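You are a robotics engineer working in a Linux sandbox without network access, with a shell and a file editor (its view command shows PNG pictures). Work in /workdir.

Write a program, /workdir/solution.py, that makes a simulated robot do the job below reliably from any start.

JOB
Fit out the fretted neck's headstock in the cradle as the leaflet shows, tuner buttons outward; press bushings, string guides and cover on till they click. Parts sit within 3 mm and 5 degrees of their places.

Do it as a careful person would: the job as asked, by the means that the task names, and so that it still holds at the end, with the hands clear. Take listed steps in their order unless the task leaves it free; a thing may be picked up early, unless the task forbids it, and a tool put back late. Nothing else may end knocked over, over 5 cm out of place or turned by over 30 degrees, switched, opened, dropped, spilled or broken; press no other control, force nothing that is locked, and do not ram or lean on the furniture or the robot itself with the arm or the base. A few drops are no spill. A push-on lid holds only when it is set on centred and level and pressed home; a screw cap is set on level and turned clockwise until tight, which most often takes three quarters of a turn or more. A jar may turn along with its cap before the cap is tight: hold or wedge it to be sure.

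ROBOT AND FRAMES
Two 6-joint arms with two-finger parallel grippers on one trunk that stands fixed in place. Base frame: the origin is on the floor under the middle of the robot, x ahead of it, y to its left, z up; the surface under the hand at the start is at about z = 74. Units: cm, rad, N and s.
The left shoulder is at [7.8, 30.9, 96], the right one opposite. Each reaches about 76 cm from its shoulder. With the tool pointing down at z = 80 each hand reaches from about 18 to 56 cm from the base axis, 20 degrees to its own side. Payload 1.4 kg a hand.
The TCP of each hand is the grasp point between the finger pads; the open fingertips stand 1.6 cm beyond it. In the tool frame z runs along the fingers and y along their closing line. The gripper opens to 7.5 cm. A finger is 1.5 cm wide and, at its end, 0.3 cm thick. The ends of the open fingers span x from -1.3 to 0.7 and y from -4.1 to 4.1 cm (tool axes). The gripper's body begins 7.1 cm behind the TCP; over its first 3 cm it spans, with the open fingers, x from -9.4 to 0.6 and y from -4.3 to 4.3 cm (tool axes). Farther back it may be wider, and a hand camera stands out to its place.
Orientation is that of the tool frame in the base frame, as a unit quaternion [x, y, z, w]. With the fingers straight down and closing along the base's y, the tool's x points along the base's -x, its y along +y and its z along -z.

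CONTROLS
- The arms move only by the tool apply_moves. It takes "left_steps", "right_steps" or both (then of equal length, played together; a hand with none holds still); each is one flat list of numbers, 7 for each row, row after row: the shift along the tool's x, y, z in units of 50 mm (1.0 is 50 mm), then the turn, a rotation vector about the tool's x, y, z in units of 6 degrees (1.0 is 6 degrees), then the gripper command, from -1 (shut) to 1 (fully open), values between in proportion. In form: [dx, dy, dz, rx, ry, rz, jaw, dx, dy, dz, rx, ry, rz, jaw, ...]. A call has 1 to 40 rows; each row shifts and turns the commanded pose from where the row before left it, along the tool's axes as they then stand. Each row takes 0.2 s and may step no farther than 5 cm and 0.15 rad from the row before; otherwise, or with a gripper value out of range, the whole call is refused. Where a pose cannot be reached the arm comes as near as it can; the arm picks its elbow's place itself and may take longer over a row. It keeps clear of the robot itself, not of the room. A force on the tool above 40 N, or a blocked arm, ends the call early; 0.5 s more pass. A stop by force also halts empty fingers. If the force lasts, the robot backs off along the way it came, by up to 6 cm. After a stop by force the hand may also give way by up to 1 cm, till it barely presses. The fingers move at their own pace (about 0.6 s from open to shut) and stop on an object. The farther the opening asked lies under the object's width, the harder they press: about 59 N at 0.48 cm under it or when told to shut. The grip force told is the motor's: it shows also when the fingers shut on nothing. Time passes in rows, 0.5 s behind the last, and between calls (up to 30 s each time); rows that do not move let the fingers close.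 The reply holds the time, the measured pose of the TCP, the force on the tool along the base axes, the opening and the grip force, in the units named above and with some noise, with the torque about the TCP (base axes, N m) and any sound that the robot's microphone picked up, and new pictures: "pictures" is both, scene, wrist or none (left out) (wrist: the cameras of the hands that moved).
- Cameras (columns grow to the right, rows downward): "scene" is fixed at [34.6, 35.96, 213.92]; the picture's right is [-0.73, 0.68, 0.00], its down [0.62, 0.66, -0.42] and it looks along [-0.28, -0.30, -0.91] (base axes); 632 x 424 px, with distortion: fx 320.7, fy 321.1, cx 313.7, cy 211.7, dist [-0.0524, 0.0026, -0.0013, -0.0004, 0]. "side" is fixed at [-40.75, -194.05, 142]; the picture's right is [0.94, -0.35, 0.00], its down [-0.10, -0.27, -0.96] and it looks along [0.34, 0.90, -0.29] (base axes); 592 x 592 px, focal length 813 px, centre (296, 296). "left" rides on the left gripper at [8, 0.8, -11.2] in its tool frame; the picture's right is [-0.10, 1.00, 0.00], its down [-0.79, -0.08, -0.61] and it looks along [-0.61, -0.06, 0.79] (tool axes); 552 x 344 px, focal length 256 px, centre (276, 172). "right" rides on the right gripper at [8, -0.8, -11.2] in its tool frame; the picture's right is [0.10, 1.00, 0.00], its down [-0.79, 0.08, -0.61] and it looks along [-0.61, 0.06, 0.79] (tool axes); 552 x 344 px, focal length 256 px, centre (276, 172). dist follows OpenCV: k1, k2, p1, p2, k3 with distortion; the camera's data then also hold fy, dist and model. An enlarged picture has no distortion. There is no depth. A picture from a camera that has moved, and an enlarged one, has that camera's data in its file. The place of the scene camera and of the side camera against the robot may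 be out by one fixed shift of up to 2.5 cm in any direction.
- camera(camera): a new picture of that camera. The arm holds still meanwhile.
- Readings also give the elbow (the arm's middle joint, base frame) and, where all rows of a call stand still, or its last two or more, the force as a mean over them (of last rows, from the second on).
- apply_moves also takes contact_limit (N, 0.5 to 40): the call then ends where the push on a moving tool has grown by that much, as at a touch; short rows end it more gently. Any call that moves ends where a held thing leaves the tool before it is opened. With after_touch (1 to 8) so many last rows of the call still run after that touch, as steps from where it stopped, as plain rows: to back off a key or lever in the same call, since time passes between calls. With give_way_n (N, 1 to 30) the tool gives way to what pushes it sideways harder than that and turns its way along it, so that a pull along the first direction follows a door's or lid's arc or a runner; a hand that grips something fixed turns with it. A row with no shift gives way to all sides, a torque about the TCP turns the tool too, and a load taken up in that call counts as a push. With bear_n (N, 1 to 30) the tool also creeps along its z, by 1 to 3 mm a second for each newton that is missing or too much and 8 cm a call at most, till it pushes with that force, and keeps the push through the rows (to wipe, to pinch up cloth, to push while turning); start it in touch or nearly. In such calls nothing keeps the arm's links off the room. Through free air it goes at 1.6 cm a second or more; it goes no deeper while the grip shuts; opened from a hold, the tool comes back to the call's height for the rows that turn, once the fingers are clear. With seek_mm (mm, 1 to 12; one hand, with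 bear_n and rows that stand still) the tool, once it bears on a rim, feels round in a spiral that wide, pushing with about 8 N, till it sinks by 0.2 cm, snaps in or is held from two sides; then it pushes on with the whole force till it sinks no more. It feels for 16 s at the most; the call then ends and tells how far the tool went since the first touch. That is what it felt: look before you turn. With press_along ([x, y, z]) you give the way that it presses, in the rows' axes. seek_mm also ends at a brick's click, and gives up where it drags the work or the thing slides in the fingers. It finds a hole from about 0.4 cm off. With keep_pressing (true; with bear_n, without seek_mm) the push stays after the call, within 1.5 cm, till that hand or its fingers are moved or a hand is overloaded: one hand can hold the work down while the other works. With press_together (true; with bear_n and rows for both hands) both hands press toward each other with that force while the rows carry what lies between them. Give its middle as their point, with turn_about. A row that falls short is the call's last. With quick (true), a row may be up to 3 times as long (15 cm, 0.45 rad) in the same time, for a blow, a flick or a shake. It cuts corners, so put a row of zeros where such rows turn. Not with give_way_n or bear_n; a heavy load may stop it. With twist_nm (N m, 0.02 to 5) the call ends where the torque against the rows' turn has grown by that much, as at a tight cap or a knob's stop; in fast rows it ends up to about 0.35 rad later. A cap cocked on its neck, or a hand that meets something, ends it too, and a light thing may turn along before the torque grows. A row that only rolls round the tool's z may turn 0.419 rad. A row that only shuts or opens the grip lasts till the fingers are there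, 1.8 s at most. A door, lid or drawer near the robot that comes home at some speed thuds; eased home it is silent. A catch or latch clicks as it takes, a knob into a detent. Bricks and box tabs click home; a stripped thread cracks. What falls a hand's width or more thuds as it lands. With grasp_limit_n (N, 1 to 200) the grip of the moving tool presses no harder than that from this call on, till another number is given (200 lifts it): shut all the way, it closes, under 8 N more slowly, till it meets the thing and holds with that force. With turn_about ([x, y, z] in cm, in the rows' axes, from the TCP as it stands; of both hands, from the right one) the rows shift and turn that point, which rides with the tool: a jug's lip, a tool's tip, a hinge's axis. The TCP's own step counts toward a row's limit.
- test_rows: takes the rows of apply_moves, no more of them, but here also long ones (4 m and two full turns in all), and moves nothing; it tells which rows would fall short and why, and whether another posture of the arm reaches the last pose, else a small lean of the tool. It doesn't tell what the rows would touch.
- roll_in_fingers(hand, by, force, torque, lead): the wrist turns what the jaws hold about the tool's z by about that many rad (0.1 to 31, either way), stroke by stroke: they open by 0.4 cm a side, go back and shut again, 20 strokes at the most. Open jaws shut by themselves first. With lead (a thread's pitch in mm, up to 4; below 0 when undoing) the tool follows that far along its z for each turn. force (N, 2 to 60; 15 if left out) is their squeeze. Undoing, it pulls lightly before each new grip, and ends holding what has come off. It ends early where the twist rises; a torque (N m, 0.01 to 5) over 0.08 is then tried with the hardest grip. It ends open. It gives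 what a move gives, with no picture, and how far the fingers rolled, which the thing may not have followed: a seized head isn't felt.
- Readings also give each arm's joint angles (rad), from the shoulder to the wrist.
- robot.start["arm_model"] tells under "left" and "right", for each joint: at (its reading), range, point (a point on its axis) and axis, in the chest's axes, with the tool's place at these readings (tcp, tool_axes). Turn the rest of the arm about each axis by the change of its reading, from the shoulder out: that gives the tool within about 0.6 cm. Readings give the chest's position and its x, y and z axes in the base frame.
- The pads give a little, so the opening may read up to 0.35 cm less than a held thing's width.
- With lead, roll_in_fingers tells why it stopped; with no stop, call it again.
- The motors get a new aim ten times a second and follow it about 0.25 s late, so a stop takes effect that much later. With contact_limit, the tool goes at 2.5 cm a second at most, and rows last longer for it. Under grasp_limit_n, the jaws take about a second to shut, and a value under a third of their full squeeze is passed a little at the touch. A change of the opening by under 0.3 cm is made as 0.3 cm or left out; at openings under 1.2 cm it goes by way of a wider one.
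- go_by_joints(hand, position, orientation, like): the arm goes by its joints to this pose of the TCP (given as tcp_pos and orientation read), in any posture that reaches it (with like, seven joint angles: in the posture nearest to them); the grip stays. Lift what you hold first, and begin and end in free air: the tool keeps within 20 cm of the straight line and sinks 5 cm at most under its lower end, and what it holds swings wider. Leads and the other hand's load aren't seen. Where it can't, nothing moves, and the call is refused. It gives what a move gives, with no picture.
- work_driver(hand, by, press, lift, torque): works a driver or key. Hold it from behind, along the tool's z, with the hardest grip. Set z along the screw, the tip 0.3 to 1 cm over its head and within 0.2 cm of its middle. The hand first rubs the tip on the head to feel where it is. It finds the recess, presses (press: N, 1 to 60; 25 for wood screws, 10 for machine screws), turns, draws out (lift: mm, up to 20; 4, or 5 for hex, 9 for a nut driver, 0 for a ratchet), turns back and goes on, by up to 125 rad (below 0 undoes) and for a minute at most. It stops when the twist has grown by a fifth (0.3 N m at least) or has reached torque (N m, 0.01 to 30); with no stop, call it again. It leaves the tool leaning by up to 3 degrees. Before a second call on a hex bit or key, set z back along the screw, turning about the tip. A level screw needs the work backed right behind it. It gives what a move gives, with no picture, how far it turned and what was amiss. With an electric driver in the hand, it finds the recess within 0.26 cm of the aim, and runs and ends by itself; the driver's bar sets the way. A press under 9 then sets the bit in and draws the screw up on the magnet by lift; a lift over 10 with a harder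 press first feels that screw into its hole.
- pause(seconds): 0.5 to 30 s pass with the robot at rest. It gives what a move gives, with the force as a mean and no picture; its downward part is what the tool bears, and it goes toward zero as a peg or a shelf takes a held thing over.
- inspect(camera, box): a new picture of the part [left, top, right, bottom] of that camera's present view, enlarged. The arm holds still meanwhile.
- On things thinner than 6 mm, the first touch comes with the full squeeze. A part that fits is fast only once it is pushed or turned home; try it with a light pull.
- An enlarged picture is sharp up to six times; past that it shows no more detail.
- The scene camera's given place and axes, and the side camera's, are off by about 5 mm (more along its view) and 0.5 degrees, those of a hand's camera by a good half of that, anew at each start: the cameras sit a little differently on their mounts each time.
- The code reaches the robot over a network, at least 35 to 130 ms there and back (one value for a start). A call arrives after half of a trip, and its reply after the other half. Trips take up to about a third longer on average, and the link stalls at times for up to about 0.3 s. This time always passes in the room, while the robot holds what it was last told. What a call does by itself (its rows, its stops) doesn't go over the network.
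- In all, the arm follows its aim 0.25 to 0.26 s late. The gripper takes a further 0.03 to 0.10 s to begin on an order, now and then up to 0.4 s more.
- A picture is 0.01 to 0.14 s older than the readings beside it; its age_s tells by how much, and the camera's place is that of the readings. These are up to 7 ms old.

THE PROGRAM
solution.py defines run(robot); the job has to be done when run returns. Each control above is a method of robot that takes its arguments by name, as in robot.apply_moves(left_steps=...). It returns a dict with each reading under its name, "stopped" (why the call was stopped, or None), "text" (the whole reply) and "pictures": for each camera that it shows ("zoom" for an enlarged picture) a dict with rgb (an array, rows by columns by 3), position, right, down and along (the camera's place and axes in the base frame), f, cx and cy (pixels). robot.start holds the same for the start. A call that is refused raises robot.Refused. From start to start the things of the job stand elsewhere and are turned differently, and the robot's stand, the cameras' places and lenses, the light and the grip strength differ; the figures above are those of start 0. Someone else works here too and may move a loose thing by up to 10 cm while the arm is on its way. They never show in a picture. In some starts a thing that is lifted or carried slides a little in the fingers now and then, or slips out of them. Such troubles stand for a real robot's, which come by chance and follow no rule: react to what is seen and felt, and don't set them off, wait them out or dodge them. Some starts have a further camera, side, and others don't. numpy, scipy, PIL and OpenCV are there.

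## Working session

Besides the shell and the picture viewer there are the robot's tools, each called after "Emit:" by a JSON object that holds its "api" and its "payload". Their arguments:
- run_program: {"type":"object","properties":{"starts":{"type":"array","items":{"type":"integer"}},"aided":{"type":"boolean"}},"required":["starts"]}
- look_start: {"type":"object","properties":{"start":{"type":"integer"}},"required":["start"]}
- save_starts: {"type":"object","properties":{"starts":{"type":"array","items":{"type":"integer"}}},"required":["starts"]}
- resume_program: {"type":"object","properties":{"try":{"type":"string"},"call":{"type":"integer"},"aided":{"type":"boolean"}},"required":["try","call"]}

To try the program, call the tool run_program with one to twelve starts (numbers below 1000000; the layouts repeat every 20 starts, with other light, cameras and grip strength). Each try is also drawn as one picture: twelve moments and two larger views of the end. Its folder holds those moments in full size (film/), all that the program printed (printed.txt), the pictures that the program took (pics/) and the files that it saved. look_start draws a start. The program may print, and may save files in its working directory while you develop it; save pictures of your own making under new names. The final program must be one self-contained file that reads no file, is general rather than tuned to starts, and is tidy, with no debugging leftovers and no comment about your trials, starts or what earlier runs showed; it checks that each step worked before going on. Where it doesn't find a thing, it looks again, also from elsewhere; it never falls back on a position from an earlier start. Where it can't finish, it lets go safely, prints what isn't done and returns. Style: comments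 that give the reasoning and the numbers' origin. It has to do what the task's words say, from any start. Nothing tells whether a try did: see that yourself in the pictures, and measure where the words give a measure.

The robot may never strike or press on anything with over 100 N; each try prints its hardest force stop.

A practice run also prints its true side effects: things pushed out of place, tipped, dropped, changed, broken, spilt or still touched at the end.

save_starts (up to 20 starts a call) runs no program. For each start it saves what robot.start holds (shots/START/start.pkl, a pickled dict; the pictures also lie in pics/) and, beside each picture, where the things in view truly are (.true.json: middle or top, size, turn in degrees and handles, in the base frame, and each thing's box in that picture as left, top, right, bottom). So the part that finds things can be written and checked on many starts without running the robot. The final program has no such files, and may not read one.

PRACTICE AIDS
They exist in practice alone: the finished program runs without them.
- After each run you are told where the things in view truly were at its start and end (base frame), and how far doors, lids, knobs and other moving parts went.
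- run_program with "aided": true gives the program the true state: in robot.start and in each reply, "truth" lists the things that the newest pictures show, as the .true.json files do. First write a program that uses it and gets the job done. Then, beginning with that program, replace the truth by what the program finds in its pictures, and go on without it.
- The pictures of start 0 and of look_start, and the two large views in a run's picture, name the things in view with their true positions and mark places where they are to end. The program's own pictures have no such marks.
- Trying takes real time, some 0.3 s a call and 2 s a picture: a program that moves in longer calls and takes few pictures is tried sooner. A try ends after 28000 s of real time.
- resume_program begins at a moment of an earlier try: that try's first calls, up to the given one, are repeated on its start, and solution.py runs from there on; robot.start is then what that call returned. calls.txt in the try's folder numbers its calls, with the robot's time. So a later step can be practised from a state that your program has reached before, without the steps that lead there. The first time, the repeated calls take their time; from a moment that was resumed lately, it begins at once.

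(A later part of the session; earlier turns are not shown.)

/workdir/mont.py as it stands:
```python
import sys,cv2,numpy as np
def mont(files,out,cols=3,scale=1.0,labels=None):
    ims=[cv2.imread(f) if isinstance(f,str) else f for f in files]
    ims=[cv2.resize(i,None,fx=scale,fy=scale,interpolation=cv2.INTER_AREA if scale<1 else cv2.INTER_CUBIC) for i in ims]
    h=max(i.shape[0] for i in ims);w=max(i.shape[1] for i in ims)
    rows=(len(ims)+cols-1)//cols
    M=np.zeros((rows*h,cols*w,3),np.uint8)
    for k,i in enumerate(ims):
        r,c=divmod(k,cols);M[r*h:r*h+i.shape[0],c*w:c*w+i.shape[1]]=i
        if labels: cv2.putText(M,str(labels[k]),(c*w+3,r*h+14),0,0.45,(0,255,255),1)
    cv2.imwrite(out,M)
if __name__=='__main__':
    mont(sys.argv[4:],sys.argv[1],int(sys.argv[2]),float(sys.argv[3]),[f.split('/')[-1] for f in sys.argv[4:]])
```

```bash
cd /workdir && cat src/5_scene.py
```

```text
# ------------------------------------------------------------------- what is known of the bench

class Belief:
    """The joint covariance of everything that is estimated; each member keeps its own mean."""

    def __init__(self):
        self.P, self.members = np.zeros((0, 0)), []

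    def add(self, member, covariance):
        slot = slice(len(self.P), len(self.P) + len(covariance))
        self.P = np.pad(self.P, (0, len(covariance)))
        self.P[slot, slot] = covariance
        self.members.append(member)
        return slot

    def remove(self, member):
        start, stop = member.slot.start, member.slot.stop
        self.P = np.delete(np.delete(self.P, member.slot, 0), member.slot, 1)
        self.members.remove(member)
        for other in self.members:
            if other.slot.start >= stop:
                other.slot = slice(other.slot.start + start - stop, other.slot.stop + start - stop)

    def fade(self, slot, keep, sigma):
        self.P[slot] *= keep[:, None]
        self.P[:, slot] *= keep
        self.P[slot, slot] += np.diag((1 - keep ** 2) * sigma ** 2)

    def fuse(self, state, information, pull):
        """Iterated Kalman update.  state() gives the measurement's offset and its sensitivity."""
        done = np.zeros(len(self.P))
        for _ in range(3):
            offset, A = state()
            gain = self.P @ A.T @ np.linalg.inv(np.eye(6) + information @ A @ self.P @ A.T)
            change = gain @ (information @ (offset + A @ done) + pull) - done
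            for member in self.members:
                member.correct(change[member.slot])
            done += change
            if abs(A @ change).max() < 0.02:
                break
        self.P -= gain @ information @ A @ self.P
        self.P = (self.P + self.P.T) / 2


class Kind:
    """A sort of thing: its shape, point of balance and weight, how it can lie, and where fingers can take it.

    tilts: the turns (degrees about x and y) that lay it on a flat top, commonest first.
    turns: its symmetry about z; 0 if it is round.  support: the share of its edges that a picture must show.
    proof: the share that tells it from its empty seat, whose edges run much the same way."""

    def __init__(self, name, shape, balance=(0, 0, 0), tilts=(), holds=(), turns=1, weight=0.0, support=0.35, proof=0.45):
        self.name, self.shape, self.balance, self.weight = name, shape, np.array(balance, float), weight
        self.holds, self.turns, self.support, self.proof = holds, turns, support, proof
        self.rests = [self.set_down(rot(np.r_[tilt, 0] * DEG)) for tilt in tilts]
        low, high = shape.corners[:, 0].min(), shape.corners[:, 0].max()
        self.spine = np.outer(np.linspace(low + 2, high - 2, int((high - low) / 5)), X) + UP        # none for a small part

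    def set_down(self, R):
        """The pose with these axes that stands on z = 0, with the point of balance over the origin."""
        return pose(R, np.r_[-(R @ self.balance)[:2], -(self.shape.corners @ R[2]).min()])


class Hold:
    """Where the pads meet a part: closing along an axis in its frame, or (axis None) any way across its z.

    depth: how far the fingertips reach below the point.  rounded: the axis about which the part is
    round there, so that the pads don't square it up.  rough: it may turn any way as they shut."""

    def __init__(self, point, axis, width, depth, cost=0.0, rounded=(0, 0, 0), rough=False):
        self.point, self.axis, self.width, self.depth, self.cost = np.array(point, float), axis, width, depth, cost
        self.rounded, self.rough = UP if axis is None else np.array(rounded), rough


TUNER = Kind('machine head', tuner_shape(), (0, 0.45, 0.8), [(0, 0), (0, 90), (0, -90), (90, 0), (-138, 0)], proof=0.4,
             holds=[Hold(2.9 * UP, None, 0.6, 0.7), Hold(0.65 * UP, X, 2.0, 0.35, cost=1.0)])
BUSHING = Kind('bushing', bushing_shape(), (0, 0, 0.82), [(0, 0), (0, 69), (0, 90), (0, 180)], turns=0,
               holds=[Hold(0.9 * UP, None, 1.5, 0.38), Hold(0.6 * UP, UP, 1.2, 0.35, cost=2.0)])
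# A guide mirrors what is round it, so that much of its outline never shows.
GUIDE = Kind('string guide', guide_shape(), (0, 0, 1.24), [(0, 90), (0, 69), (0, 180)], turns=0, support=0.22, proof=0.38,
             holds=[Hold(1.3 * UP, None, 1.2, 0.35), Hold(0.86 * UP, UP, 1.7, 0.35, cost=2.0)])
COVER = Kind('cover', cover_shape(), (0, 0, 0.8), [(0, 0), (50, 0), (180, 0), (90, 0)], turns=2, proof=0.55,
             holds=[Hold(0.92 * UP, Y, 1.9, 0.33), Hold(0.92 * UP, X, 3.4, 0.22, cost=0.5, rounded=UP),
                    Hold(0.6 * UP, UP, 1.2, 0.35, cost=1.0)])
NUT = Kind('nut', nut_shape(), (0, 0, 0.57), [(0, 0), (0, 90), (0, 180)], turns=2, proof=0.55,
           holds=[Hold(0.85 * UP, X, 0.6, 0.25), Hold(0.85 * UP, Y, 4.3, 0.25, cost=1.0), Hold(0.57 * UP, UP, 1.15, 0.2, cost=0.5)])
KIT = {TUNER: 6, BUSHING: 6, GUIDE: 2, COVER: 1, NUT: 1}
CRADLE, BLOCK = Kind('cradle', cradle_shape()), Kind('block', block_shape())
# A hand that leans outward on the neck's round back reaches farther, and keeps its wrist off the sill.
NECK = Kind('neck', neck_shape(), (-26.3, 0, 1.4), weight=4.0,
            holds=[Hold((-26.3, 0, 2), rot(-15 * DEG * X) @ Y, 4.8, 0.95, rounded=X),
                   Hold((-26.3, 0, 2), Y, 4.75, 1.35, cost=4.5, rounded=X)])


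def scatter(T, middle, sigmas):
    """Covariance of a thing's twist, from sigmas along and about the axes of the frame that T is given in."""
    A = adjoint(pose(T[:3, :3].T, middle))
    return (A * np.square(sigmas)) @ A.T


def doubt(T, middle, sideways, height, tilt, turn):
    return scatter(T, middle, [sideways, sideways, height, tilt, tilt, turn])


def lying(T, sideways, turn):
    """Covariance of a large thing that lies flat on the bench."""
    return doubt(T, np.zeros(3), sideways, 0.03, 0.05 * DEG, turn)


class Thing:
    """A thing on the bench, in a hand or fitted to another thing; T is in its holder's frame, if it has one."""

    def __init__(self, belief, kind, T, covariance):
        self.belief, self.kind, self.shape = belief, kind, kind.shape
        self.slot = belief.add(self, covariance)
        self.hold = None
        self.put(T, covariance)

    def put(self, T, covariance, holder=None):
        self.T, self.holder = T, holder
        self.belief.P[self.slot] = self.belief.P[:, self.slot] = 0
        self.loosen(covariance)

    def loosen(self, covariance):
        if not self.kind.turns:                       # spin about a round thing's axis means nothing
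            covariance = covariance * np.outer(*[np.arange(6) < 5] * 2)
        self.belief.P[self.slot, self.slot] += covariance

    def correct(self, change):
        self.T = self.T @ twist(change)

    @property
    def pose(self):
        return self.holder.pose @ self.T if self.holder else self.T

    @property
    def place(self):
        return apply(self.pose, self.kind.balance)

    def sensitivity(self):
        J = self.holder.sensitivity() if self.holder else np.zeros((6, len(self.belief.P)))
        J[:, self.slot] = adjoint(self.pose)
        return J


class Fingers:
    """A hand's two fingers, as something to be measured in a picture."""

    def __init__(self, arm):
        self.holder, self.sensitivity = arm, arm.sensitivity
        pair = arm.fingers(np.eye(4))
        self.shape = Shape([Solid(apply(T, s.corners)) for shape, T in pair for s in shape.solids],
                           [apply(T, shape.corners[shape.creases]) for shape, T in pair])
        self.kind = Kind('fingers', self.shape)

    @property
    def pose(self):
        return self.holder.tool


class Scene:
    """The arms, the things found so far, and the means to look at them and to move among them."""

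    def __init__(self, robot):
        self.robot, self.belief = robot, Belief()
        self.arms = [Arm(robot, side, self.belief) for side in ('left', 'right')]
        self.cradle = self.block = self.neck = None
        self.berth = None                             # where the neck last lay on the bench
        self.errand = None                            # the arm that last set out to do something, and where to
        self.parts = []

    @property
    def things(self):
        return [t for t in (self.cradle, self.block, self.neck) if t] + self.parts

    def other(self, arm):
        return self.arms[arm is self.arms[0]]

    @property
    def free_arms(self):
        return [arm for arm in self.arms if not arm.held]

    def add(self, kind, T, covariance):
        self.parts.append(Thing(self.belief, kind, T, covariance))
        return self.parts[-1]

    def lose(self, thing):
        """A small part that is not where it was is forgotten; the neck will be sought near its last place."""
        thing.put(thing.pose, lying(thing.pose, 0.4, 1 * DEG))
        if thing is not self.neck:
            self.parts.remove(thing)
            self.belief.remove(thing)

    def forget(self):
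        """Drops all that was found and learned, since a false find spoils the rest."""
        for thing in self.things:
            self.belief.remove(thing)
        self.cradle = self.block = self.neck = None
        self.parts = []
        for arm in self.arms:
            arm.forget()

    def floor(self, point):
        """Height of the top that a loose part at this place lies on."""
        height = BENCH_Z
        for thing in filter(None, (self.cradle, self.block, self.neck)):
            x, y, _ = apply(inv(thing.pose), point)
            if thing.kind is BLOCK and abs(x) < BLOCK_HALF_X and abs(y) < BLOCK_HALF_Y:
                height = max(height, BENCH_Z + BLOCK_TOP)
            if thing.kind is CRADLE and -BOARD_LENGTH < x - BOARD_END < 0 and abs(y) < BOARD_HALF:
                height = max(height, BENCH_Z + (PLATE_TOP if PLATE_BACK < x < PLATE_FRONT else BOARD_TOP))
            if thing.kind is NECK and thing.holder not in self.arms and thing.shape.solids[0].distance(np.array([[x, y, 0.5]]))[0] < 0:
                height = max(height, thing.pose[2, 3] + HEAD_TOP)
        return height

    # --- looking

    def picture(self, arm, point, radius):
        """An enlarged picture that shows at least this radius round the point."""
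        size, f, centre = arm.optics
        seen = apply(inv(arm.camera), point)
        half = size / 2 * np.clip(2 * radius * f / max(seen[2], 1) / size[1], 1 / 6, 1)
        middle = np.clip(seen[:2] / max(seen[2], 1) * f + centre, half, size - half)
        if half[0] > 0.48 * size[0]:
            picture = self.robot.camera(camera=arm.side)['pictures'][arm.side]
        else:
            picture = self.robot.inspect(camera=arm.side, box=np.r_[middle - half, middle + half].tolist())['pictures']['zoom']
        arm.read_picture(picture)
        view = View(picture)
        view.arm = arm
        return view

    def screens(self, view, thing=None):
        """What may stand between the camera and a thing."""
        back, found = inv(view.arm.camera), [(TRUNK, np.eye(4), 0.0)]
        for other in self.things:
            if other is not thing:
                found.append((other.shape, other.pose, 0.02 if other in self.parts else -0.04))
        for arm in self.arms:
            if not (isinstance(thing, Fingers) and thing.holder is arm):
                near = arm is view.arm or arm is getattr(thing, 'holder', None)
                found += [(shape, T, 0.05 if near else 0.15) for shape, T in arm.fingers()]
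            found.append((GRIPPER if arm is view.arm else HAND_BODY, arm.tool, 0.0))
        kept = []
        for shape, T, margin in found:
            middle = apply(back @ T, shape.middle)
            beside = abs(view.project(middle) - view.size / 2) - view.size / 2
            if middle[2] < 2 * shape.radius or beside.max() < 2 * shape.radius * view.f / middle[2]:
                kept.append((shape, back @ T, margin))
        return kept

    def relation(self, view, thing):
        """A thing's pose in the camera's frame, and how its twist there depends on the filter's numbers."""
        A = adjoint(inv(thing.pose)) @ (thing.sensitivity() - view.arm.sensitivity(camera=True))
        return inv(view.arm.camera) @ thing.pose, A

    def fit(self, view, thing):
        T, A = self.relation(view, thing)
        return Fit(view, thing.shape, T, A @ self.belief.P @ A.T, self.screens(view, thing))

    def shown(self, view, shape, T, skip=None):
        """The share of a shape that lies within the picture with nothing before it."""
        points = apply(inv(view.arm.camera) @ T, shape.skin[::3])
        seen = view.inside(view.project(points))
        for other, P, margin in self.screens(view, skip):
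            back = inv(P)
            for solid in other.solids:
                seen &= ~solid.hides(apply(back, points), back[:3, 3], min(margin, 0) - 0.1)
        return seen.mean()

    def accept(self, view, thing, fit):
        def state():
            T, A = self.relation(view, thing)
            return untwist(inv(T) @ fit.T), A
        slack = fit.slack * (16 if view.rough else 1)
        # A hand's camera sees its load alike each time, so that errors in distance would never average out.
        if thing is view.arm.held and fit.ray @ (fit.covariance - 2 * slack) @ fit.ray < 0:
            slack = slack + 4 * np.outer(fit.ray, fit.ray)
        soften = np.linalg.inv(np.eye(6) + fit.information @ slack)
        self.belief.fuse(state, soften @ fit.information, soften @ fit.pull)

    def support(self, views, thing):
        """The share of a thing's edges that these pictures show, less a little if they show it far from where it should be."""
        fits = [self.fit(view, thing) for view in views]
        return sum((fit.support - 0.002 * fit.surprise ** 2) * fit.count for fit in fits) / max(sum(fit.count for fit in fits), 30)

    def measure(self, view, thing, least=None):
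        """Updates the filter from a thing's edges.  None if it is out of view, else whether it was there."""
        fit, held = self.fit(view, thing), thing.holder in self.arms
        if fit.count < (12 if held else 20):
            return None
        least = least or thing.kind.support * (0.8 if held else 1)            # the fingers shade their load
        if fit.support < least or fit.surprise > 6:
            return False
        self.accept(view, thing, fit)
        return True

    def anchor(self, view, base):
        """Measures the cradle, or the neck in it.  If it isn't there, the arm has been jolted or the cradle pushed."""
        if self.measure(view, base) is False:
            view.arm.arrive(view.arm.q, jolt=1.0)
            if self.measure(view, base) is False:
                self.cradle.loosen(doubt(self.cradle.T, np.zeros(3), 0.4, 0, 0, 0.7 * DEG))
                if self.fit(view, base).core > 0.5:
                    self.measure(view, base)

    # --- keeping clear

    def apart(self, arm, T):
        """Room to the other arm, beyond the 1.3 cm or so that the robot insists on."""
        (centres, radii), (others, other_radii) = arm.balls(T), self.other(arm).balls(self.other(arm).tool)
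        return (norm(centres[:, None] - others, axis=2) - radii[:, None] - other_radii).min() - 1.3

    def room(self, arm, T, width, skip=(), limit=1.2, planning=False):
        """Least room round the hand at T, negative in a collision.  Plans leave out its load and the other arm."""
        centres, radii = arm.balls(T)
        bodies = arm.fingers(T, width) + [(HAND_BODY, T)]
        spare = 0.0 if planning else 0.7              # the trunk's and the room's own allowances serve on the way
        if not planning:
            limit = min(limit, self.apart(arm, T))
            bodies += [(arm.held.shape, T @ arm.held.T)] if arm.held else []
        shy = apply(arm.as_read(T), SHY_POINTS)
        limit = min(limit, *((norm(shy - np.clip(shy, *core), axis=1) - SHY_GAPS).min() + spare for core in TRUNK_CORES))
        obstacles = [(t.shape, t.pose) for t in self.things if t.holder is not arm and t not in skip]
        if self.cradle:
            local = apply(inv(self.cradle.T), centres[:7])
            limit = min(limit, *((solid.distance(local) - radii[:7] + 0.5 + spare).min() for solid in ROOM.solids))
            limit = min(gap(shape, P, ROOM, self.cradle.T, limit - spare) + spare for shape, P in bodies)
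        for shape, P in bodies:
            limit = min(limit, apply(P, shape.corners)[:, 2].min() - BENCH_Z + 0.15)
            for obstacle in obstacles:
                if limit < -0.5:
                    return limit
                limit = gap(shape, P, *obstacle, limit)
        return limit

    def ways(self, arm, start, goal):
        """Lists of stops between two poses: straight, over the top, round a corner, or drawn in toward the shoulder."""
        def exits(P):
            inward = at(*-6 * unit((P[:3, 3] - arm.foot) * [1, 1, 0]))
            return [[raised(P, up)] + [inward @ raised(P, up)] * drawn for up, drawn in ((3, 1), (8, 0), (7, 1), (3, 0), (0, 1), (0, 0))]
        yield []
        tops = [[raised(P, max(start[2, 3], goal[2, 3]) + over - P[2, 3]) for P in (start, goal)] for over in (0, 1.5, 3.5, 7, 13)]
        yield from tops
        for (a, b), axis in itertools.product(tops[1:3], (X, Y)):
            yield [a, pose(b[:3, :3], b[:3, 3] + axis * (a - b)[:3, 3]), b]
        for between in ([], [self.ready(arm)]):
            for out, back in itertools.product(exits(start), exits(goal)):
                yield out + between + back[::-1]

    def route(self, arm, goal, leeway):
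        """Legs (lists of poses) that bring the hand to the goal with this much room round it, or None."""
        if self.apart(arm, goal) < 1.5:
            return None
        ends, known = [(P[:2, 3], min(0.5, self.room(arm, P, arm.width)) - 0.1) for P in (arm.tool, goal)], {}

        def clear(P):                                 # less will do only right by a tight end
            return self.room(arm, P, arm.width) >= min(leeway, *(room + 0.5 * norm(P[:2, 3] - end) for end, room in ends))

        def leg(a, b):
            key = a.tobytes() + b.tobytes()
            if key not in known:
                poses = arm.straight(a, b)
                known[key] = np.isfinite(arm.strain(poses, margin=0.01)).all() and all(map(clear, poses)) and poses
            return known[key]
        refusals = 0
        for stops in self.ways(arm, arm.tool, goal):
            stops = [arm.tool, *stops, goal]
            pairs = [(a, b) for a, b in zip(stops, stops[1:]) if abs(a - b).max() > 0.01]
            if refusals < 6 and all(leg(a, b) for a, b in pairs):
                legs = [leg(a, b) for a, b in pairs]
                if not legs or arm.allows([arm.joints_for(P) for P in sum(legs, [])[::-2][::-1]]):
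                    return legs
                refusals += 1
        return None

    def ready(self, arm, outward=0.0):
        """A pose high in front of the shoulder, swung away from the other arm by that angle."""
        heading = outward * np.sign(arm.foot[1])
        return pose(tool_axes(heading, 10 * DEG), np.r_[arm.foot[:2], 97] + 27 * np.array([np.cos(heading), np.sin(heading), 0]))

    def park(self, arm):
        """Swings an empty arm out to its own side, away from the work, if it can."""
        goal = self.ready(arm, 40 * DEG)
        if not arm.held and norm(arm.tool[:3, 3] - goal[:3, 3]) > 5:
            self.reach(arm, goal)

    def travel(self, arm, goal, within=0.6):
        self.errand = arm, goal
        if not self.reach(arm, goal):
            self.park(self.other(arm))
            if not (self.reach(arm, goal) or self.reach(arm, goal, 0.7)):
                raise Setback(f'no clear way for the {arm.side} arm')
        if norm(arm.tool[:3, 3] - goal[:3, 3]) > within:
            arm.move(goal, within=within)

    def reach(self, arm, goal, leeway=1.2):
        """Goes to the goal by a clear route.  False if there is none, or if the robot would not go all the way."""
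        legs = self.route(arm, goal, leeway)
        pace = 1.0 if arm.held is None else 0.3 if arm.held is self.neck else 0.7
        with contextlib.suppress(Setback):
            for leg in legs or []:
                arm.follow([arm.joints_for(P) for P in leg], pace)
            return legs is not None
        return False

    def viewpoints(self, arm, point, distances, pitches=range(-25, 56, 10), yaws=range(-80, 81, 16)):
        """Tool poses from which the point shows above the fingers, and what each costs the arm."""
        sight = arm.lens[:3, :3] @ unit(np.array([0, -0.42, 1]))
        heading = bearing(point - arm.foot)
        axes = [tool_axes(heading + y * DEG, p * DEG) for y in yaws for p in pitches]
        poses = np.array([pose(R, point - R @ (arm.lens[:3, 3] + d * sight)) for R in axes for d in distances])
        blind = TRUNK.solids[0].hides((poses @ arm.lens)[:, :3, 3], point, 1.0)
        return poses, arm.strain(poses) + np.where(blind | (poses[:, 2, 3] < BENCH_Z + 7), np.inf, 0)

    def go_best(self, choices, make_way=True):
        """Goes to the cheapest of (arm, poses, costs) that is clear and can be reached; returns that arm."""
        ranked = sorted(((c, i, j) for i, (_, _, costs) in enumerate(choices) for j, c in enumerate(costs) if np.isfinite(c)))
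        for attempt in range(2):
            tried = 0
            for _, i, j in ranked[:150]:
                arm, goal = choices[i][0], choices[i][1][j]
                # The other hand may yet go up or down by 3 cm.
                if tried < 4 and self.apart(arm, goal) > 3 and self.room(arm, goal, arm.width) > 1.1:
                    tried += 1
                    if self.reach(arm, goal):
                        return arm
            for arm, _, _ in choices:
                if attempt == 0 and make_way:
                    self.park(self.other(arm))
        raise Setback('no place to look from')

    def face(self, point, arms, distance=28.0, slope=30 * DEG, heading=None, make_way=True):
        """Brings a camera to about that distance, angle off the vertical and heading from the point.  Returns its arm."""
        choices = []
        for arm in arms:
            poses, costs = self.viewpoints(arm, point, distance * np.array([0.85, 1, 1.2, 1.45]))
            rays = point - (poses @ arm.lens)[:, :3, 3]
            costs = costs + 4 * abs(np.arccos(-rays[:, 2] / norm(rays, axis=1)) - slope)
            costs += 2 * abs(np.log(norm(rays, axis=1) / distance)) + 0.01 * norm(poses[:, :3, 3] - arm.tool[:3, 3], axis=1)
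            if heading is not None:
                costs += 1 - np.cos(bearing(rays.T) - heading)
            choices.append((arm, poses, costs))
        return self.go_best(choices, make_way)

    def look_at(self, point, radius, *how, **options):
        return self.picture(self.face(point, *how, **options), point, radius)

    def in_sight(self, arm, point):
        """Whether a point shows well within a hand's picture, above its fingers."""
        x, y, z = apply(inv(arm.camera), point)
        return 12 < z < 50 and abs(x) < 0.8 * z and -0.55 * z < y < -0.05 * z

    def watching(self, arm, point, radius):
        """A picture of the point, from where the hand is if that will do."""
        if self.in_sight(arm, point):
            return self.picture(arm, point, radius)
        return self.look_at(point, radius, [arm], 32, 40 * DEG, make_way=False)
```

```bash
cd /workdir && cat src/9b_job.py; for s in 2001 2002 2004 2005 2006 2007 2010 2011 2016; do echo == $s; grep -E "DROP|follow_up|SETBACK" runs/029_start$s/log.txt | head -9 | cut -c1-110; done
```

```text
# ---------------------------------------------------------------------------------- the job

class Job:
    """The leaflet's steps, in its order."""

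    MOVES, PATIENCE = 200, 24                         # in all, and with no gain; a smooth job takes some 40

    def __init__(self, robot):
        self.scene = Scene(robot)
        self.survey, self.planner = Survey(self.scene), Planner(self.scene)
        self.hands = Hands(self.scene, self.survey, self.planner)
        self.seats, self.worker = [], self.scene.arms[0]
        self.doubts = []                              # places where something was amiss

    def prepare(self):
        scene, survey = self.scene, self.survey
        survey.find_fixtures()
        survey.calibrate()
        survey.search(lambda: False)
        cradle, neck = scene.cradle, scene.neck
        pocket, posts = PLATE_TOP - BOARD_TOP, BOARD_TOP + POST_TOP - NECK_SEAT
        corners = oblong(span(0, TUNER_HALF), span(0, TUNER_HALF), 0)[:, :2]
        # A machine head's button points along its y, so that the far row is turned by half a turn.
        self.seats = [Seat(TUNER, cradle, at(x, y, BOARD_TOP, np.pi * (y < 0)), pocket, pocket, corners, 0.05) for x, y in POSTS]
        self.seats.append(Seat(NECK, cradle, at(0, 0, NECK_SEAT), posts, posts - 0.05, POSTS + [(SADDLE_FRONT, 0)], 0.07))
        self.seats += [Seat(BUSHING, neck, at(x, y, HEAD_TOP - SLEEVE_TOP), posts - HEAD_TOP + SLEEVE_TOP, 1.0, clicks=True)
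                       for x, y in POSTS]
        self.seats += [Seat(GUIDE, neck, at(GUIDE_X, y, HEAD_TOP - PIN_TOP), PIN_TOP, 0.45, clicks=True) for y in span(0, GUIDE_Y)]
        self.seats.append(Seat(COVER, neck, at(RECESS_X, 0, HEAD_TOP - TAB_TOP), TAB_TOP, 0.3,
                               [(x, 0) for x in span(0, TAB_HALF_X)], clicks=True))
        slot = FRETBOARD_TOP - SLOT_FLOOR
        # The fingertips reach the fretboard before the nut is down; it sinks the rest by itself.
        self.seats.append(Seat(NUT, neck, at(SLOT_X, 0, SLOT_FLOOR), slot, slot - 0.2, [(0, y) for y in span(0, NUT_HALF_Y)]))

    def loose(self, kind):
        return [thing for thing in self.scene.things if thing.kind is kind and thing.holder is None]

    def attempt(self, action, *arguments):
        """Runs an action and returns whether it went well."""
        self.scene.errand = None
        try:
            action(*arguments)
        except (Setback, Halt, self.scene.robot.Refused) as setback:
            print('Setback:', setback)
            self.planner.shun()
            self.doubts.append(getattr(setback, 'place', None))
            return False
        return True

    def work(self):
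        """Goes on with the first step that is not done, and looks each step over before the next."""
        step, idle = None, 0
        for _ in range(self.MOVES):
            left = [seat for seat in self.seats if not seat.done]
            kind = left[0].kind if left else None
            if any(arm.held for arm in self.scene.arms):
                well = False
            elif not self.seats:
                well = self.attempt(self.prepare)
            elif step and step is not kind:
                kind, step = step, None
                well = self.attempt(self.review, kind)
            elif left:
                step = kind
                well = self.attempt(self.advance, kind, [seat for seat in left if seat.kind is kind])
            else:
                return
            if not well:
                self.recover(kind)
            idle = 0 if sum(not seat.done for seat in self.seats) < len(left) else idle + 1
            if idle > self.PATIENCE:
                return

    def advance(self, kind, seats):
        """One move: presses a part that waits for it, or brings a part to its seat or a step nearer."""
        hands, planner = self.hands, self.planner
        for seat in seats:
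            if seat.part and seat.clicks:
                self.worker = hands.press(seat, self.worker)
                if not seat.clicked:
                    planner.shun()
            if seat.part:
                return self.check(seat)
        if not any(self.survey.search(lambda: self.loose(kind), afresh) for afresh in (False, True)):
            raise Setback(f'no {kind.name} is to be seen')
        way = planner.plan(self.loose(kind), seats)
        arm = self.worker = way.arm
        hands.pick(way)
        seat, goal = way.goal
        if seat is None:
            if not hands.put_down(arm, goal) or way.falls:
                self.scene.lose(way.part)
                self.survey.scan(way.part.place, 8)
            return
        goals, poses = planner.seat_goals(seats)
        seat, goal = goals[planner.placing(arm, poses)]
        hands.insert(arm, seat, goal)
        self.check(seat)

    def check(self, seat):
        """Looks at a part that has just been left in its seat: from where the cameras are, and in doubt from new sides."""
        if not self.judge(seat, [self.hands.view_seat(arm, self.worker, seat, seat.part) for arm in self.scene.arms], final=False):
            self.review(seat.kind)
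        if not seat.part:
            raise Setback(f'the {seat.kind.name} is not in its seat', seat.pose[:3, 3])

    def judge(self, seat, views, final=True):
        """Whether a seat is done or holds a part that waits to be pressed.  If not, and that is final, it counts as empty."""
        scene = self.scene
        part = seat.part = seat.part or scene.add(seat.kind, seat.pose, np.zeros((6, 6)))
        seen = self.survey.sound(seat, part, views) > seat.kind.proof
        sideways, height, tilt, _ = seat.miss(part)
        # A click proves a push fit.  If none was heard, a part that five hard pushes leave flush counts as home.
        seat.done = seat.clicked or seen and seat.holds(part) and (not seat.clicks or seat.presses >= 5)
        waits = seen and seat.clicks and seat.presses < 6 and sideways < 0.25 and height < seat.travel - 0.1 and tilt < 15 * DEG
        if final and not (seat.done or waits):
            seat.part = None
            if seen:
                part.put(part.pose, doubt(part.pose, np.zeros(3), 0.3, 0.1, *[4 * DEG / max(part.shape.radius, 2)] * 2))
            else:
                scene.lose(part)
        return seat.done or waits

    def review(self, kind):
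        """Looks afresh, from two sides, at the seats of one kind that no click has proved."""
        scene = self.scene
        seats = [seat for seat in self.seats if seat.kind is kind and not seat.clicked and (seat.part or kind is not NECK)]
        if not seats:
            return
        eyes, middle = [], apply(seats[0].base.pose, np.mean([seat.T[:3, 3] for seat in seats], 0) + UP)
        heel = apply(scene.neck.pose, [SADDLE_FRONT - 2, 0, 1.5]), 50, 0
        # A picture counts only while its arm stays put, so each arm takes one, when both are in place.
        for arm, (point, slope, heading) in zip(scene.arms, [(middle, 40, -50), heel if kind is NECK else (middle, 40, 50)]):
            with contextlib.suppress(Setback):
                eyes.append((scene.face(point, [arm], 28, slope * DEG, heading * DEG, make_way=not eyes), point))
        if not eyes:
            raise Setback(f'no place to look at the {kind.name} from')
        views = [scene.picture(arm, point, 7.5) for arm, point in eyes]
        for view in views:
            scene.anchor(view, seats[0].base)
        for seat in seats:
            # A loose part that lies over a seat would pass for one that is in it.
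            if seat.part or all(norm((part.pose - seat.pose)[:2, 3]) > 1 for part in self.loose(kind)):
                self.judge(seat, views)

    def free_hand(self, arm):
        """Lifts a hand off the work and sets down what it holds."""
        scene, part = self.scene, arm.held
        arm.relax()
        if part and arm.width < 0.1:
            self.doubts.append(part.place)
            arm.held = None
            scene.lose(part)
        if arm.tool[2, 3] < BENCH_Z + 9:
            if scene.apart(arm, raised(arm.tool, 3)) < 1.5:
                scene.park(scene.other(arm))
            with contextlib.suppress(Setback):
                arm.move(raised(arm.tool, 3), pace=0.5, free=False)
        if arm.held:
            try:
                stops = self.planner.stopovers(part).reshape(-1, 4, 4)
                if self.hands.put_down(arm, stops[self.planner.placing(arm, stops)]):
                    return
            except Setback:
                if part is scene.neck:
                    raise
                self.hands.abandon(arm)
            self.doubts.append(part.place)
            scene.lose(part)

    def recover(self, kind):
        """Frees the hands and brings what is known up to date: the large things, the seats, the places in doubt."""
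        scene = self.scene
        for arm in scene.arms:
            self.attempt(self.free_hand, arm)
        if not self.seats or any(arm.held for arm in scene.arms):
            return
        for thing in self.loose(NECK) + self.loose(BLOCK):
            self.attempt(self.survey.follow_up, thing)
        for step in {kind, TUNER if kind is NECK and scene.neck.pose[2, 3] < BENCH_Z + 1 else kind}:
            self.attempt(self.review, step)
        places, self.doubts = [place for place in self.doubts if place is not None], []
        for place in places:
            self.attempt(self.survey.scan, np.r_[place[:2], BENCH_Z + 1], 12)

    def leave(self):
        """Lets go of everything, swings both arms away, and says what is not done."""
        for arm in self.scene.arms:
            self.attempt(self.free_hand, arm)
            if arm.held:
                self.attempt(self.hands.abandon, arm)
        for arm in self.scene.arms:
            self.attempt(self.scene.park, arm)
        left = collections.Counter(seat.kind.name for seat in self.seats if not seat.done)
        if not self.seats:
            print('Not done: the cradle and the neck were not found.')
        elif left:
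            print('Not done:', ', '.join(f'{count} x {name}' for name, count in left.items()))
        else:
            print('All parts are fitted.')


def run(robot):
    job = Job(robot)
    job.work()
    job.leave()
== 2001
[c538 p186 cpu42] DROP neck [ 50.7 -23.   83.8]
[c554 p190 cpu48]   follow_up neck [50.9   3.31 82.82]
[c557 p191 cpu48]   follow_up block [59.18 26.8  73.99]
[c575 p202 cpu54] SETBACK the neck is not where it was [ 49.789 -22.942  84.281]
[c596 p208 cpu59]   follow_up neck [49.41  3.28 75.58]
[c599 p209 cpu59]   follow_up block [59.33 26.81 73.99]
[c609 p217 cpu62] SETBACK no grasp for a neck
[c614 p218 cpu62]   follow_up neck [49.38  3.27 75.6 ]
[c617 p219 cpu62]   follow_up block [59.32 26.8  73.99]
== 2002
[c490 p185 cpu42] DROP neck [ 45.3 -31.1  83.9]
[c506 p189 cpu48]   follow_up neck [46.16 -4.9  82.73]
[c509 p190 cpu48]   follow_up block [59.67 21.13 73.99]
[c526 p200 cpu53] SETBACK the neck is not where it was [ 46.442 -31.183  84.215]
[c541 p204 cpu58]   follow_up neck [45.91 -4.89 82.73]
[c544 p205 cpu58]   follow_up block [59.67 21.11 73.99]
[c562 p216 cpu64] SETBACK the neck is not where it was [ 46.467 -31.16   84.217]
[c577 p220 cpu69]   follow_up neck [45.94 -4.87 82.73]
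[c580 p221 cpu70]   follow_up block [59.65 21.11 73.99]
== 2004
[c35 p11 cpu2] SETBACK the cradle and the neck are not where they seemed
[c72 p22 cpu4] SETBACK the cradle and the neck are not where they seemed
[c109 p33 cpu6] SETBACK the cradle and the neck are not where they seemed
[c549 p203 cpu52] DROP neck [ 52.1 -27.9  83.8]
[c565 p207 cpu57]   follow_up neck [52.93 -1.97 82.65]
[c568 p208 cpu57]   follow_up block [60.16 21.14 73.99]
[c585 p218 cpu62] SETBACK the neck is not where it was [ 53.389 -27.819  84.346]
[c600 p222 cpu68]   follow_up neck [53.81 -1.54 82.66]
[c603 p223 cpu68]   follow_up block [60.1  21.02 73.99]
== 2005
[c456 p171 cpu39] DROP neck [ 42.  -24.9  84. ]
[c472 p175 cpu40]   follow_up neck [47.15 -3.72 73.55]
[c475 p176 cpu40]   follow_up block [44.37 20.35 73.98]
[c711 p350 cpu164] SETBACK no machine head is to be seen
[c725 p354 cpu165]   follow_up neck [45.83  2.71 73.67]
[c728 p355 cpu165]   follow_up block [44.37 20.23 73.98]
[c740 p358 cpu167] SETBACK the machine head is not where it was [39.781  5.009 76.975]
[c754 p362 cpu169]   follow_up neck [42.34  1.36 79.86]
[c757 p363 cpu169]   follow_up block [44.37 20.23 73.98]
== 2006
[c538 p186 cpu41] DROP neck [ 31.8 -42.5  84.1]
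[c555 p190 cpu46]   follow_up neck [ 29.72 -17.29  81.99]
[c558 p191 cpu46]   follow_up block [46.62 13.9  73.98]
[c576 p202 cpu52] SETBACK the neck is not where it was [ 32.368 -43.358  85.114]
[c590 p206 cpu57]   follow_up neck [ 29.71 -17.34  81.99]
[c593 p207 cpu57]   follow_up block [46.62 13.88 73.98]
[c610 p217 cpu62] SETBACK the neck is not where it was [ 32.524 -43.197  85.12 ]
[c624 p221 cpu67]   follow_up neck [ 29.81 -17.19  81.99]
[c627 p222 cpu67]   follow_up block [46.62 13.86 73.98]
== 2007
[c457 p166 cpu36] DROP neck [ 30.7 -41.6  82.2]
[c474 p170 cpu42]   follow_up neck [ 32.67 -15.39  81.45]
[c477 p171 cpu42]   follow_up block [43.14 11.23 73.99]
[c495 p182 cpu48] SETBACK the neck is not where it was [ 32.852 -41.693  82.737]
[c509 p186 cpu54]   follow_up neck [ 32.74 -15.39  81.45]
[c512 p187 cpu54]   follow_up block [43.15 11.18 73.99]
[c530 p198 cpu59] SETBACK the neck is not where it was [ 33.092 -41.702  82.737]
[c557 p204 cpu66]   follow_up neck [ 30.43 -16.31  77.58]
[c560 p205 cpu66]   follow_up block [43.13 11.17 73.99]
== 2010
[c121 p52 cpu20] SETBACK the machine head is not where it was [34.82  13.797 74.795]
[c127 p53 cpu20]   follow_up neck [37.24 -4.7  74.02]
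[c130 p54 cpu20]   follow_up block [54.38 21.29 73.98]
[c399 p146 cpu39] SETBACK the machine head is not where it was [31.389 31.051 74.81 ]
[c406 p147 cpu39]   follow_up neck [37.3  -4.58 74.  ]
[c409 p148 cpu39]   follow_up block [54.38 21.47 73.99]
[c492 p179 cpu49] DROP neck [ 36.7 -30.6  82.5]
[c509 p183 cpu55]   follow_up neck [37.19 -4.38 81.38]
[c512 p184 cpu55]   follow_up block [54.4  21.44 73.99]
== 2011
[c394 p155 cpu41] SETBACK the machine head is not where it was [19.961  5.615 74.807]
[c401 p156 cpu42]   follow_up neck [22.82 -6.44 73.99]
[c404 p157 cpu42]   follow_up block [42.86 21.55 74.01]
[c516 p195 cpu52] DROP neck [ 25.2 -32.6  90.9]
[c532 p199 cpu56]   follow_up neck [23.24 -7.22 88.86]
[c535 p200 cpu56]   follow_up block [42.85 21.44 74.01]
[c557 p214 cpu63] SETBACK the neck is not where it was [ 25.378 -33.336  91.513]
[c571 p218 cpu67]   follow_up neck [23.24 -7.22 88.86]
[c574 p219 cpu67]   follow_up block [42.85 21.42 74.01]
== 2016
[c438 p161 cpu38] DROP neck [ 53.4 -22.4  84.1]
[c454 p165 cpu43]   follow_up neck [55.87  3.8  83.49]
[c457 p166 cpu43]   follow_up block [59.79 25.2  73.98]
[c467 p169 cpu44] SETBACK the neck is not where it was [ 54.71  -22.477  84.772]
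[c482 p173 cpu49]   follow_up neck [55.87  3.8  83.49]
[c485 p174 cpu49]   follow_up block [59.78 25.2  73.98]
[c498 p180 cpu50] SETBACK the neck is not where it was [ 57.46  -22.55   84.786]
[c513 p184 cpu56]   follow_up neck [57.31  3.76 83.5 ]
[c516 p185 cpu56]   follow_up block [59.72 25.05 73.98]
```

```bash
cd /workdir && python3 mont.py /tmp/m.jpg 3 0.5 runs/029_start2002/ov/{186,187,188}.jpg runs/029_start2006/ov/{187,188,189}.jpg runs/029_start2010/ov/{180,181,182}.jpg
```

```text
(no output)
```

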